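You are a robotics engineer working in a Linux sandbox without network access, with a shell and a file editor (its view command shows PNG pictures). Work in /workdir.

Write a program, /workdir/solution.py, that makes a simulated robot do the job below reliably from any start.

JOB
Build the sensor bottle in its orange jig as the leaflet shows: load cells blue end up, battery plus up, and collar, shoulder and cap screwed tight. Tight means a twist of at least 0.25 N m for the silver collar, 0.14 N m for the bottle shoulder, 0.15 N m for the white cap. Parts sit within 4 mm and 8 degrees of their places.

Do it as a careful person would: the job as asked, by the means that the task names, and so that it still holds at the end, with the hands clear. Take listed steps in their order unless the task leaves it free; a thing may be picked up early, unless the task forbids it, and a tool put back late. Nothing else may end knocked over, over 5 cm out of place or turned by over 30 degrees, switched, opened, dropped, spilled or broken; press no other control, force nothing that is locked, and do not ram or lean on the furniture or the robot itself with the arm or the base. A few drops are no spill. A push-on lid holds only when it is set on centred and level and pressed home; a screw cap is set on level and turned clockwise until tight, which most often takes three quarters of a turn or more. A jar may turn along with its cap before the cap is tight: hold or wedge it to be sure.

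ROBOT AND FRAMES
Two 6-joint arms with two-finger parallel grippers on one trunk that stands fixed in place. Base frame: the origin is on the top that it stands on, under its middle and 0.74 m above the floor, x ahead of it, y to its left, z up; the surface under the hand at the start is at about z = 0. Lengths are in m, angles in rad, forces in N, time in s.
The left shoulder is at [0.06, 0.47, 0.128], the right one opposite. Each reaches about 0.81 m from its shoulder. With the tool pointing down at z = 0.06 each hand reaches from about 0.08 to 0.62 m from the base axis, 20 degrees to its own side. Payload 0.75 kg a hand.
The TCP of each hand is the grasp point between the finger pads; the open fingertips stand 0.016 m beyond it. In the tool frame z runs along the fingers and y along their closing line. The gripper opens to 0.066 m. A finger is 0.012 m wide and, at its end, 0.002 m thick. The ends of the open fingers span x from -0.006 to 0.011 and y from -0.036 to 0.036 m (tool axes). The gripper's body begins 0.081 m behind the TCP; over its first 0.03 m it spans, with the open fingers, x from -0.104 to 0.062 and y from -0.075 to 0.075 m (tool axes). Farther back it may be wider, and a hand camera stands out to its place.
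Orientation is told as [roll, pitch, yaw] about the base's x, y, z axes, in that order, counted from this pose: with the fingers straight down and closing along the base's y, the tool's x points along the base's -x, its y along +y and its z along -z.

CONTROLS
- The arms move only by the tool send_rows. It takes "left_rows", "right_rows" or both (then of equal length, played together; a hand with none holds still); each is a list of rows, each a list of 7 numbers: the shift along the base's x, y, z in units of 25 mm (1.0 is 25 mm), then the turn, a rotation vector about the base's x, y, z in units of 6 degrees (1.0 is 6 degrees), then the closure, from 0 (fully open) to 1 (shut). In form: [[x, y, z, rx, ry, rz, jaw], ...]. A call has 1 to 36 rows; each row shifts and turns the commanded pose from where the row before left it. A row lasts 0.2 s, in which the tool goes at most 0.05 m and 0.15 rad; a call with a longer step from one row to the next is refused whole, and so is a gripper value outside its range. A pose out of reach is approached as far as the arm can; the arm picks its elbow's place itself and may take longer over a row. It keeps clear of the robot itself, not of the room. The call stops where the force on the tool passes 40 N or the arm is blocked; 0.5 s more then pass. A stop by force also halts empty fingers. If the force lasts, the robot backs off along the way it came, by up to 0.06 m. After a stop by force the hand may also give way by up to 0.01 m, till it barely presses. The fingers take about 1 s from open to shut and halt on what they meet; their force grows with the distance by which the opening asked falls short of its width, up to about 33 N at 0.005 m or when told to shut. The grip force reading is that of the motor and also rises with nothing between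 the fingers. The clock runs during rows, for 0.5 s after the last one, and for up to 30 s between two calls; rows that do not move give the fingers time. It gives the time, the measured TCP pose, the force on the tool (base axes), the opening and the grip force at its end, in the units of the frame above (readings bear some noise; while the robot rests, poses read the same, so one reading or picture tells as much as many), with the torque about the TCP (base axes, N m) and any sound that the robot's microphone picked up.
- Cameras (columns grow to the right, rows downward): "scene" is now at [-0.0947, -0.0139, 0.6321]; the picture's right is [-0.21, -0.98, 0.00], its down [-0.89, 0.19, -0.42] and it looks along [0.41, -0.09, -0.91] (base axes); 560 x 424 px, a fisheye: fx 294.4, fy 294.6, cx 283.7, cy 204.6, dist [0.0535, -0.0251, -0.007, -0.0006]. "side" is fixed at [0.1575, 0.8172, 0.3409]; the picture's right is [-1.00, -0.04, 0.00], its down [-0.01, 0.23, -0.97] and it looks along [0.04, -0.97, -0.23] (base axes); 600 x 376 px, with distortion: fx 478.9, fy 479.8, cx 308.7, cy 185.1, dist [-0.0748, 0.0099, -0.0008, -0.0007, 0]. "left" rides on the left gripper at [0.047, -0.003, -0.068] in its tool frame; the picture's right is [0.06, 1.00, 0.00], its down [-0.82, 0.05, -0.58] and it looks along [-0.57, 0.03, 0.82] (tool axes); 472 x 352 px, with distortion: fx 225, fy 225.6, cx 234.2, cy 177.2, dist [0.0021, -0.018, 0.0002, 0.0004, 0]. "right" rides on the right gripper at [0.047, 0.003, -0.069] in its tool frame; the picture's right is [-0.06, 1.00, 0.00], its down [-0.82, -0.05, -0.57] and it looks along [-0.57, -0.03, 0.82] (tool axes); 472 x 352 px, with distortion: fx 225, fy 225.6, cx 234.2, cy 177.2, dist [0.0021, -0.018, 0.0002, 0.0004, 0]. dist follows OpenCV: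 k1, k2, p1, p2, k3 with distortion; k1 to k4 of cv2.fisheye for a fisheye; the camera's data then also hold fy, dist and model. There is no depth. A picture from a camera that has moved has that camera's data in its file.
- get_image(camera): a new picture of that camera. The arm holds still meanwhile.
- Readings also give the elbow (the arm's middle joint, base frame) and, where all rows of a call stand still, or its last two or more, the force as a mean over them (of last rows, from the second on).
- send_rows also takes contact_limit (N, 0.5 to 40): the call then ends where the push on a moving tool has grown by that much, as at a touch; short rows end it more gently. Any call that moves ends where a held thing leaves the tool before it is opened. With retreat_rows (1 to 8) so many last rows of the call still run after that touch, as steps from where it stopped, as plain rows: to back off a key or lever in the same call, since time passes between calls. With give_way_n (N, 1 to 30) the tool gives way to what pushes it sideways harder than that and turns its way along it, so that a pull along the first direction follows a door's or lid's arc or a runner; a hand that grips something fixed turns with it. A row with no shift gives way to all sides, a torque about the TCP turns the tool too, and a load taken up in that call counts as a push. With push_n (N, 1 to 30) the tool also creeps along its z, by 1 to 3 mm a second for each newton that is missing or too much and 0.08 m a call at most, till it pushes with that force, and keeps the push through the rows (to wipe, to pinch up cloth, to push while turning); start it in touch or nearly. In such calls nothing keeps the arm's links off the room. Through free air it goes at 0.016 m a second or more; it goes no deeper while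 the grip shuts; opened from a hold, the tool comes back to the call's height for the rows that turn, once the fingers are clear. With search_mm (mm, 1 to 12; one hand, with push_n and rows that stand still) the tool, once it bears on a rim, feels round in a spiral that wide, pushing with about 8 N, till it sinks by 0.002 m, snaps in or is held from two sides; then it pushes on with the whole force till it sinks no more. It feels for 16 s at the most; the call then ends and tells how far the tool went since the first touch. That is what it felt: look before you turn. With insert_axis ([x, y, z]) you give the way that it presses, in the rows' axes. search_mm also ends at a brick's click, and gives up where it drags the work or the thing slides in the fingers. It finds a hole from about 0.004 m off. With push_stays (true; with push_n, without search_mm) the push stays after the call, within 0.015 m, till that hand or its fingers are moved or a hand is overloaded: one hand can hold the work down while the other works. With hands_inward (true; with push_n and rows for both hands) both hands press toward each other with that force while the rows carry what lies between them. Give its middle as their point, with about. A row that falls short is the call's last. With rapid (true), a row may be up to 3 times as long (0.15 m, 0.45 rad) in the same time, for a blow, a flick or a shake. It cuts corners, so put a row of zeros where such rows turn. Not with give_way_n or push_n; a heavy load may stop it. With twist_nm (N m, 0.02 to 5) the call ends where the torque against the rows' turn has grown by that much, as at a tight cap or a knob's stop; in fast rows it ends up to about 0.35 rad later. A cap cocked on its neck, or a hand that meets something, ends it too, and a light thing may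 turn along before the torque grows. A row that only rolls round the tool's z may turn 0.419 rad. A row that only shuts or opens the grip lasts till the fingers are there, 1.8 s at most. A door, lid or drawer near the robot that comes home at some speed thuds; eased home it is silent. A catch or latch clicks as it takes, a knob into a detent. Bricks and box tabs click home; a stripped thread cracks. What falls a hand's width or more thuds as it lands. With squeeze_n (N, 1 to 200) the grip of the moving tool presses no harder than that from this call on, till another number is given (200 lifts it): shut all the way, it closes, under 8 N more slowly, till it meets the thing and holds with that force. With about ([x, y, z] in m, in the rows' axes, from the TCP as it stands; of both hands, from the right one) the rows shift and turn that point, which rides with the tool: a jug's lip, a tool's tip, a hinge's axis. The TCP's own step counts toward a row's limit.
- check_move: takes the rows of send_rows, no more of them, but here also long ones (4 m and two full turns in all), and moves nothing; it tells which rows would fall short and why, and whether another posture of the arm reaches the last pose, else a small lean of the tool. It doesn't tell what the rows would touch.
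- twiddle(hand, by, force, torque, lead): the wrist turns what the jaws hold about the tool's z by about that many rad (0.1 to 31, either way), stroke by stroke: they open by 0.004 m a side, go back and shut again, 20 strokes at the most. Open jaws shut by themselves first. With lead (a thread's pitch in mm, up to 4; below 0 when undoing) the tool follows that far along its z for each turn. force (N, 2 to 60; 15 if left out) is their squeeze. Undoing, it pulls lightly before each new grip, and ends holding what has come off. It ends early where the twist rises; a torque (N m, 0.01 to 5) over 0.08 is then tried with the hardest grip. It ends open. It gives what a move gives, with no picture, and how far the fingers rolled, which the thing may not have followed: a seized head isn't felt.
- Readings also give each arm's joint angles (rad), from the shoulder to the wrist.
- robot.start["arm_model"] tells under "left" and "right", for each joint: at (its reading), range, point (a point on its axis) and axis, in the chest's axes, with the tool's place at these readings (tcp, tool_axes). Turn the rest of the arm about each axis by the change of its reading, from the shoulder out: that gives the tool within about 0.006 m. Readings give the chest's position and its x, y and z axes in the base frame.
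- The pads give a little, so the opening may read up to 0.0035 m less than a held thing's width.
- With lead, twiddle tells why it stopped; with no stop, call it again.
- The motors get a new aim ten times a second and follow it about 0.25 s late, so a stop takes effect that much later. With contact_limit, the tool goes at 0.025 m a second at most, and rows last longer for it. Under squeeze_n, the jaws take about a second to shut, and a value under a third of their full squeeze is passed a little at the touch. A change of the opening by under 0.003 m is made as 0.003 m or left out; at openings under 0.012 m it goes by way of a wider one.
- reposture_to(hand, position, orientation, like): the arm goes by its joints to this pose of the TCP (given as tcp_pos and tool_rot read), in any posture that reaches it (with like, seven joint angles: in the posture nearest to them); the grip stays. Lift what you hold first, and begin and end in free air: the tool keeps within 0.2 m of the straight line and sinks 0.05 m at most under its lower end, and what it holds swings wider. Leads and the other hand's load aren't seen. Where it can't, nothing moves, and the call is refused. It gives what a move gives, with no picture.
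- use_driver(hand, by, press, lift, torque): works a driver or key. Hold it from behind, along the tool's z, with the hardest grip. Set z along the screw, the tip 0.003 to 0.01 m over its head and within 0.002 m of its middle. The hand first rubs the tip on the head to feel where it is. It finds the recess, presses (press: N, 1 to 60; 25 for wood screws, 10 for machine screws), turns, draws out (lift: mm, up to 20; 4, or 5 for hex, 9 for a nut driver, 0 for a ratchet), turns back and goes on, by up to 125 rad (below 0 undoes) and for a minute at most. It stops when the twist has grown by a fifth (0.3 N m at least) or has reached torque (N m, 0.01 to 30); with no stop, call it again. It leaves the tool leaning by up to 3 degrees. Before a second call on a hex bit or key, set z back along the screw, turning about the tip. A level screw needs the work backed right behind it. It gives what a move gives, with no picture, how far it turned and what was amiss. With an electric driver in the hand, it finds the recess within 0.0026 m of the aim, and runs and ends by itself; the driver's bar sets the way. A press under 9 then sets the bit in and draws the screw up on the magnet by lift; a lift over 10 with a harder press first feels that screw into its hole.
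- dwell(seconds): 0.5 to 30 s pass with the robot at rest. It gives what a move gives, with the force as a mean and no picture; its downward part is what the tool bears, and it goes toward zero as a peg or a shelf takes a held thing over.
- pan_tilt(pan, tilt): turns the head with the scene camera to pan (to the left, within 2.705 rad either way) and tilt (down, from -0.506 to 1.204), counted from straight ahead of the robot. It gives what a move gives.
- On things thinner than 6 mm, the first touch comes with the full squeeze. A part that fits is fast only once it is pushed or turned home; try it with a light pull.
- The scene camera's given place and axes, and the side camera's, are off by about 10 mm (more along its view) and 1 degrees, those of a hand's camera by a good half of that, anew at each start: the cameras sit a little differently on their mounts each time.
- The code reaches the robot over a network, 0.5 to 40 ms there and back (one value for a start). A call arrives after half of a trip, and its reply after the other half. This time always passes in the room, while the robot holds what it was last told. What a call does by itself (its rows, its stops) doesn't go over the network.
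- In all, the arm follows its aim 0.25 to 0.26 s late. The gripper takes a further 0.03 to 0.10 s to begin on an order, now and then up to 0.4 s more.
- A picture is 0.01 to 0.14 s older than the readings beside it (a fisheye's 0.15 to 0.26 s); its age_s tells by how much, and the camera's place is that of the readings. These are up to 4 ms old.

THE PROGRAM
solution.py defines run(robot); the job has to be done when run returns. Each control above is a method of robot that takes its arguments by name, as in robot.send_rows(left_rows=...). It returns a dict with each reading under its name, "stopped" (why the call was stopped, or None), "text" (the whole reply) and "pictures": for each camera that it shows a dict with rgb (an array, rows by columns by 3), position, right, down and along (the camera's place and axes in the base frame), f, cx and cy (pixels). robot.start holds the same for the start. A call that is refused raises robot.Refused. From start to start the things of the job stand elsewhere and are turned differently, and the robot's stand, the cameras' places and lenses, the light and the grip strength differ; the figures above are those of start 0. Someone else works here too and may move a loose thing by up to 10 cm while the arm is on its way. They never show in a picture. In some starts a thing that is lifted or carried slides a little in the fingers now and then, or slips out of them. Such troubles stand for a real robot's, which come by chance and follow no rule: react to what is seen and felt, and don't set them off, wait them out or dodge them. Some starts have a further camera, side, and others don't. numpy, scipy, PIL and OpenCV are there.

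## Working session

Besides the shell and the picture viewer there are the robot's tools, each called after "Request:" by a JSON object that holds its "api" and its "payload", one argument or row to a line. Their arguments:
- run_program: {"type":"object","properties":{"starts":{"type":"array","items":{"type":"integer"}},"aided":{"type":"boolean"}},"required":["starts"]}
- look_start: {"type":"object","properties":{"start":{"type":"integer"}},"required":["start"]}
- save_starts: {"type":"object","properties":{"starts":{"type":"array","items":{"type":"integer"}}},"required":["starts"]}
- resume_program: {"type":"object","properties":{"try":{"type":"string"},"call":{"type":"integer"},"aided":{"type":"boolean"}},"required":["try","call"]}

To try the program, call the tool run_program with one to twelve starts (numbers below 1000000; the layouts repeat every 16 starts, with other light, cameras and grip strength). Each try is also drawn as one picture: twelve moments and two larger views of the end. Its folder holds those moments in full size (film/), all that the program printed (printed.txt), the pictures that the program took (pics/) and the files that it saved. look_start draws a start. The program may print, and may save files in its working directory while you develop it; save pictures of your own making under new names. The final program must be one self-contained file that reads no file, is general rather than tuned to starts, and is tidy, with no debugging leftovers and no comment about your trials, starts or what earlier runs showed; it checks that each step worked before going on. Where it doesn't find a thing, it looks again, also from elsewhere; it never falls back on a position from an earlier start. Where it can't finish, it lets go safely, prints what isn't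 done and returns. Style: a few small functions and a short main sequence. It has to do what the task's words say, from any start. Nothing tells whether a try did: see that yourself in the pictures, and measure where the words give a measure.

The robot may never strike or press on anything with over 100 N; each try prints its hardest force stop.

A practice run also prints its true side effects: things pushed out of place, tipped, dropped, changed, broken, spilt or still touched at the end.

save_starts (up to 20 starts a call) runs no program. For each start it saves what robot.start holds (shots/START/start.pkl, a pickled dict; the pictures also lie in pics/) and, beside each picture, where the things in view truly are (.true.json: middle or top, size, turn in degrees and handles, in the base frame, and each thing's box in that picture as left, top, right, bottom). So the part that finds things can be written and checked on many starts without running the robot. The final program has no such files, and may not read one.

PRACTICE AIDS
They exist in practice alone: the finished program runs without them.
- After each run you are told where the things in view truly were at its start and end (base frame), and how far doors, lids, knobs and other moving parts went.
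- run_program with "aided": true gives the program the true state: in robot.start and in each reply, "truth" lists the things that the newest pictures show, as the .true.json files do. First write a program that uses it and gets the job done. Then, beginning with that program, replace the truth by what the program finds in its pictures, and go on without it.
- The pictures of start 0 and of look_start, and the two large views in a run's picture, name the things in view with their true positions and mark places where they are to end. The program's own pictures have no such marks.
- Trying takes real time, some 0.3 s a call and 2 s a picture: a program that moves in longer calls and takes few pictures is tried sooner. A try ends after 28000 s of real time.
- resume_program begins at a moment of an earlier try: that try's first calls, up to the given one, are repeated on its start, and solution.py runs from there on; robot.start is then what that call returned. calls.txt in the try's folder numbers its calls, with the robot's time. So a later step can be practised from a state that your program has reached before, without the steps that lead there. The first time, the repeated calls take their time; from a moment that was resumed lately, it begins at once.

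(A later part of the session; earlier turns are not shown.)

View /workdir/runs/094_start159/film.png

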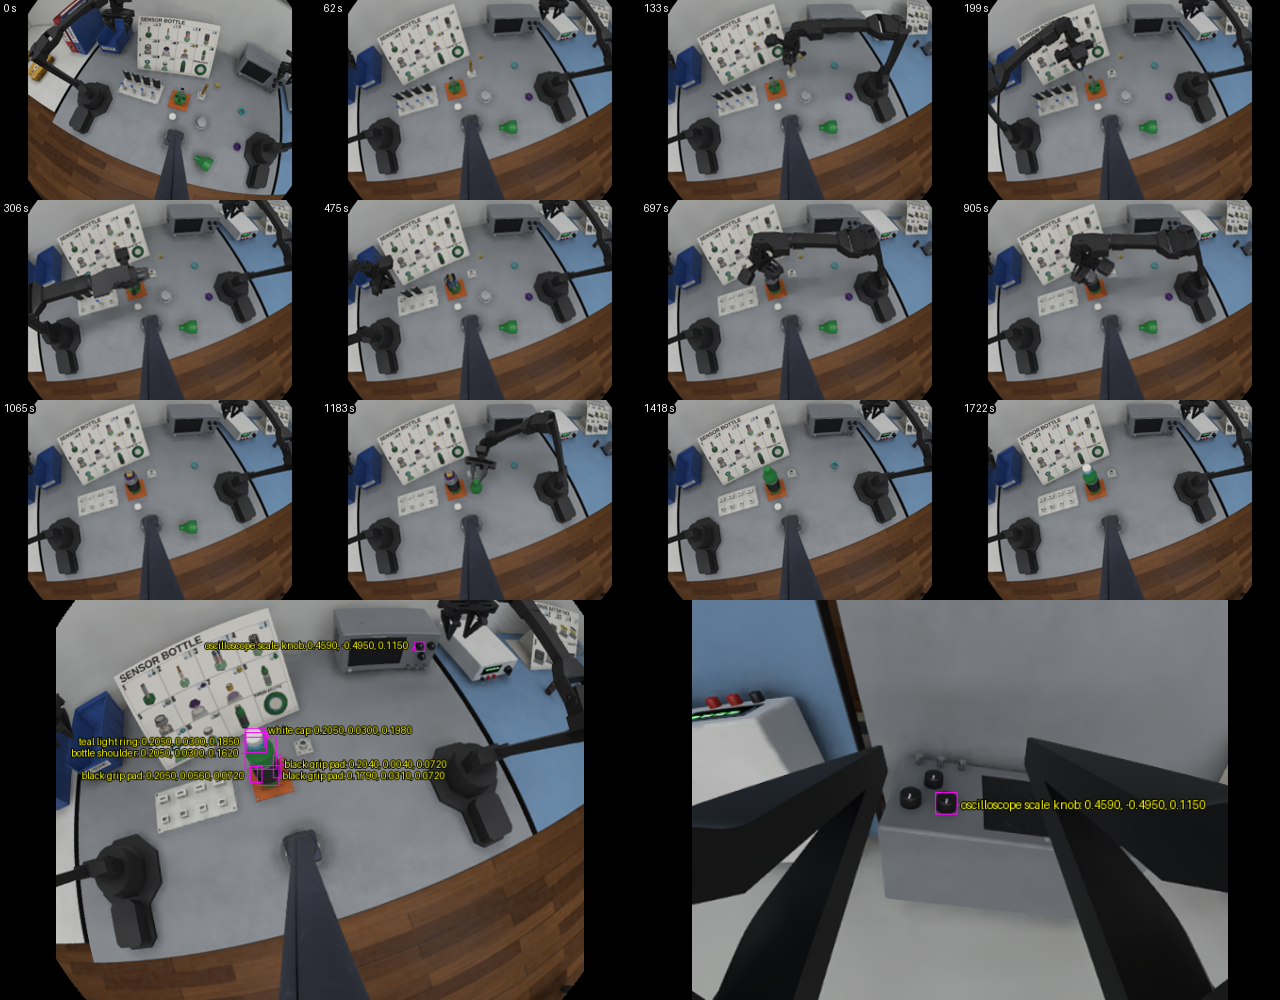

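```bash
cd /workdir; python3 -c "
from PIL import Image
import glob
fs=sorted(glob.glob('runs/094_start156/pics/0[3-5]*_right.png'))[-6:]
print(fs)
ims=[Image.open(f) for f in fs]
w,h=ims[0].size
o=Image.new('RGB',(3*w,2*h))
for i,m in enumerate(ims): o.paste(m,((i%3)*w,(i//3)*h))
o.save('/tmp/drop156.png')
"; sed -n 30,56p runs/094_start156/calls.txt
```

```text
['runs/094_start156/pics/033_right.png', 'runs/094_start156/pics/035_right.png', 'runs/094_start156/pics/039_right.png', 'runs/094_start156/pics/042_right.png', 'runs/094_start156/pics/048_right.png', 'runs/094_start156/pics/052_right.png']
30 98.3 s send_rows
31 98.3 s get_image
32 104.6 s send_rows
33 115.0 s send_rows
34 119.6 s send_rows
35 119.7 s get_image
36 121.9 s send_rows
37 122.6 s send_rows
38 122.6 s get_image
39 123.4 s send_rows
40 124.2 s send_rows
41 124.9 s send_rows
42 125.6 s send_rows
43 126.3 s send_rows
44 127.9 s send_rows
45 129.2 s send_rows
46 129.9 s send_rows
47 130.9 s send_rows
48 134.1 s send_rows
49 134.8 s send_rows
50 136.3 s send_rows
51 137.7 s send_rows
52 143.8 s send_rows
53 148.9 s send_rows
54 148.9 s get_image
55 154.4 s send_rows
56 154.4 s get_image
```

View /tmp/drop156.png

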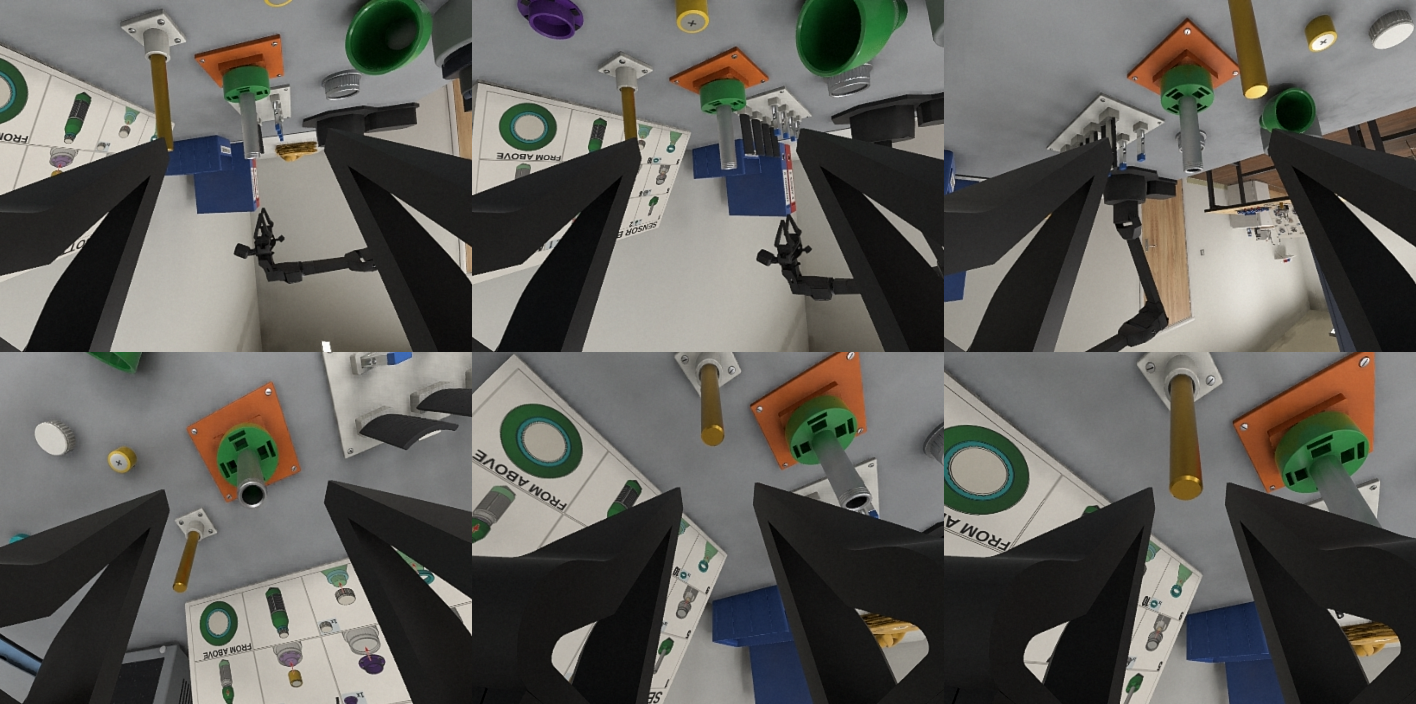

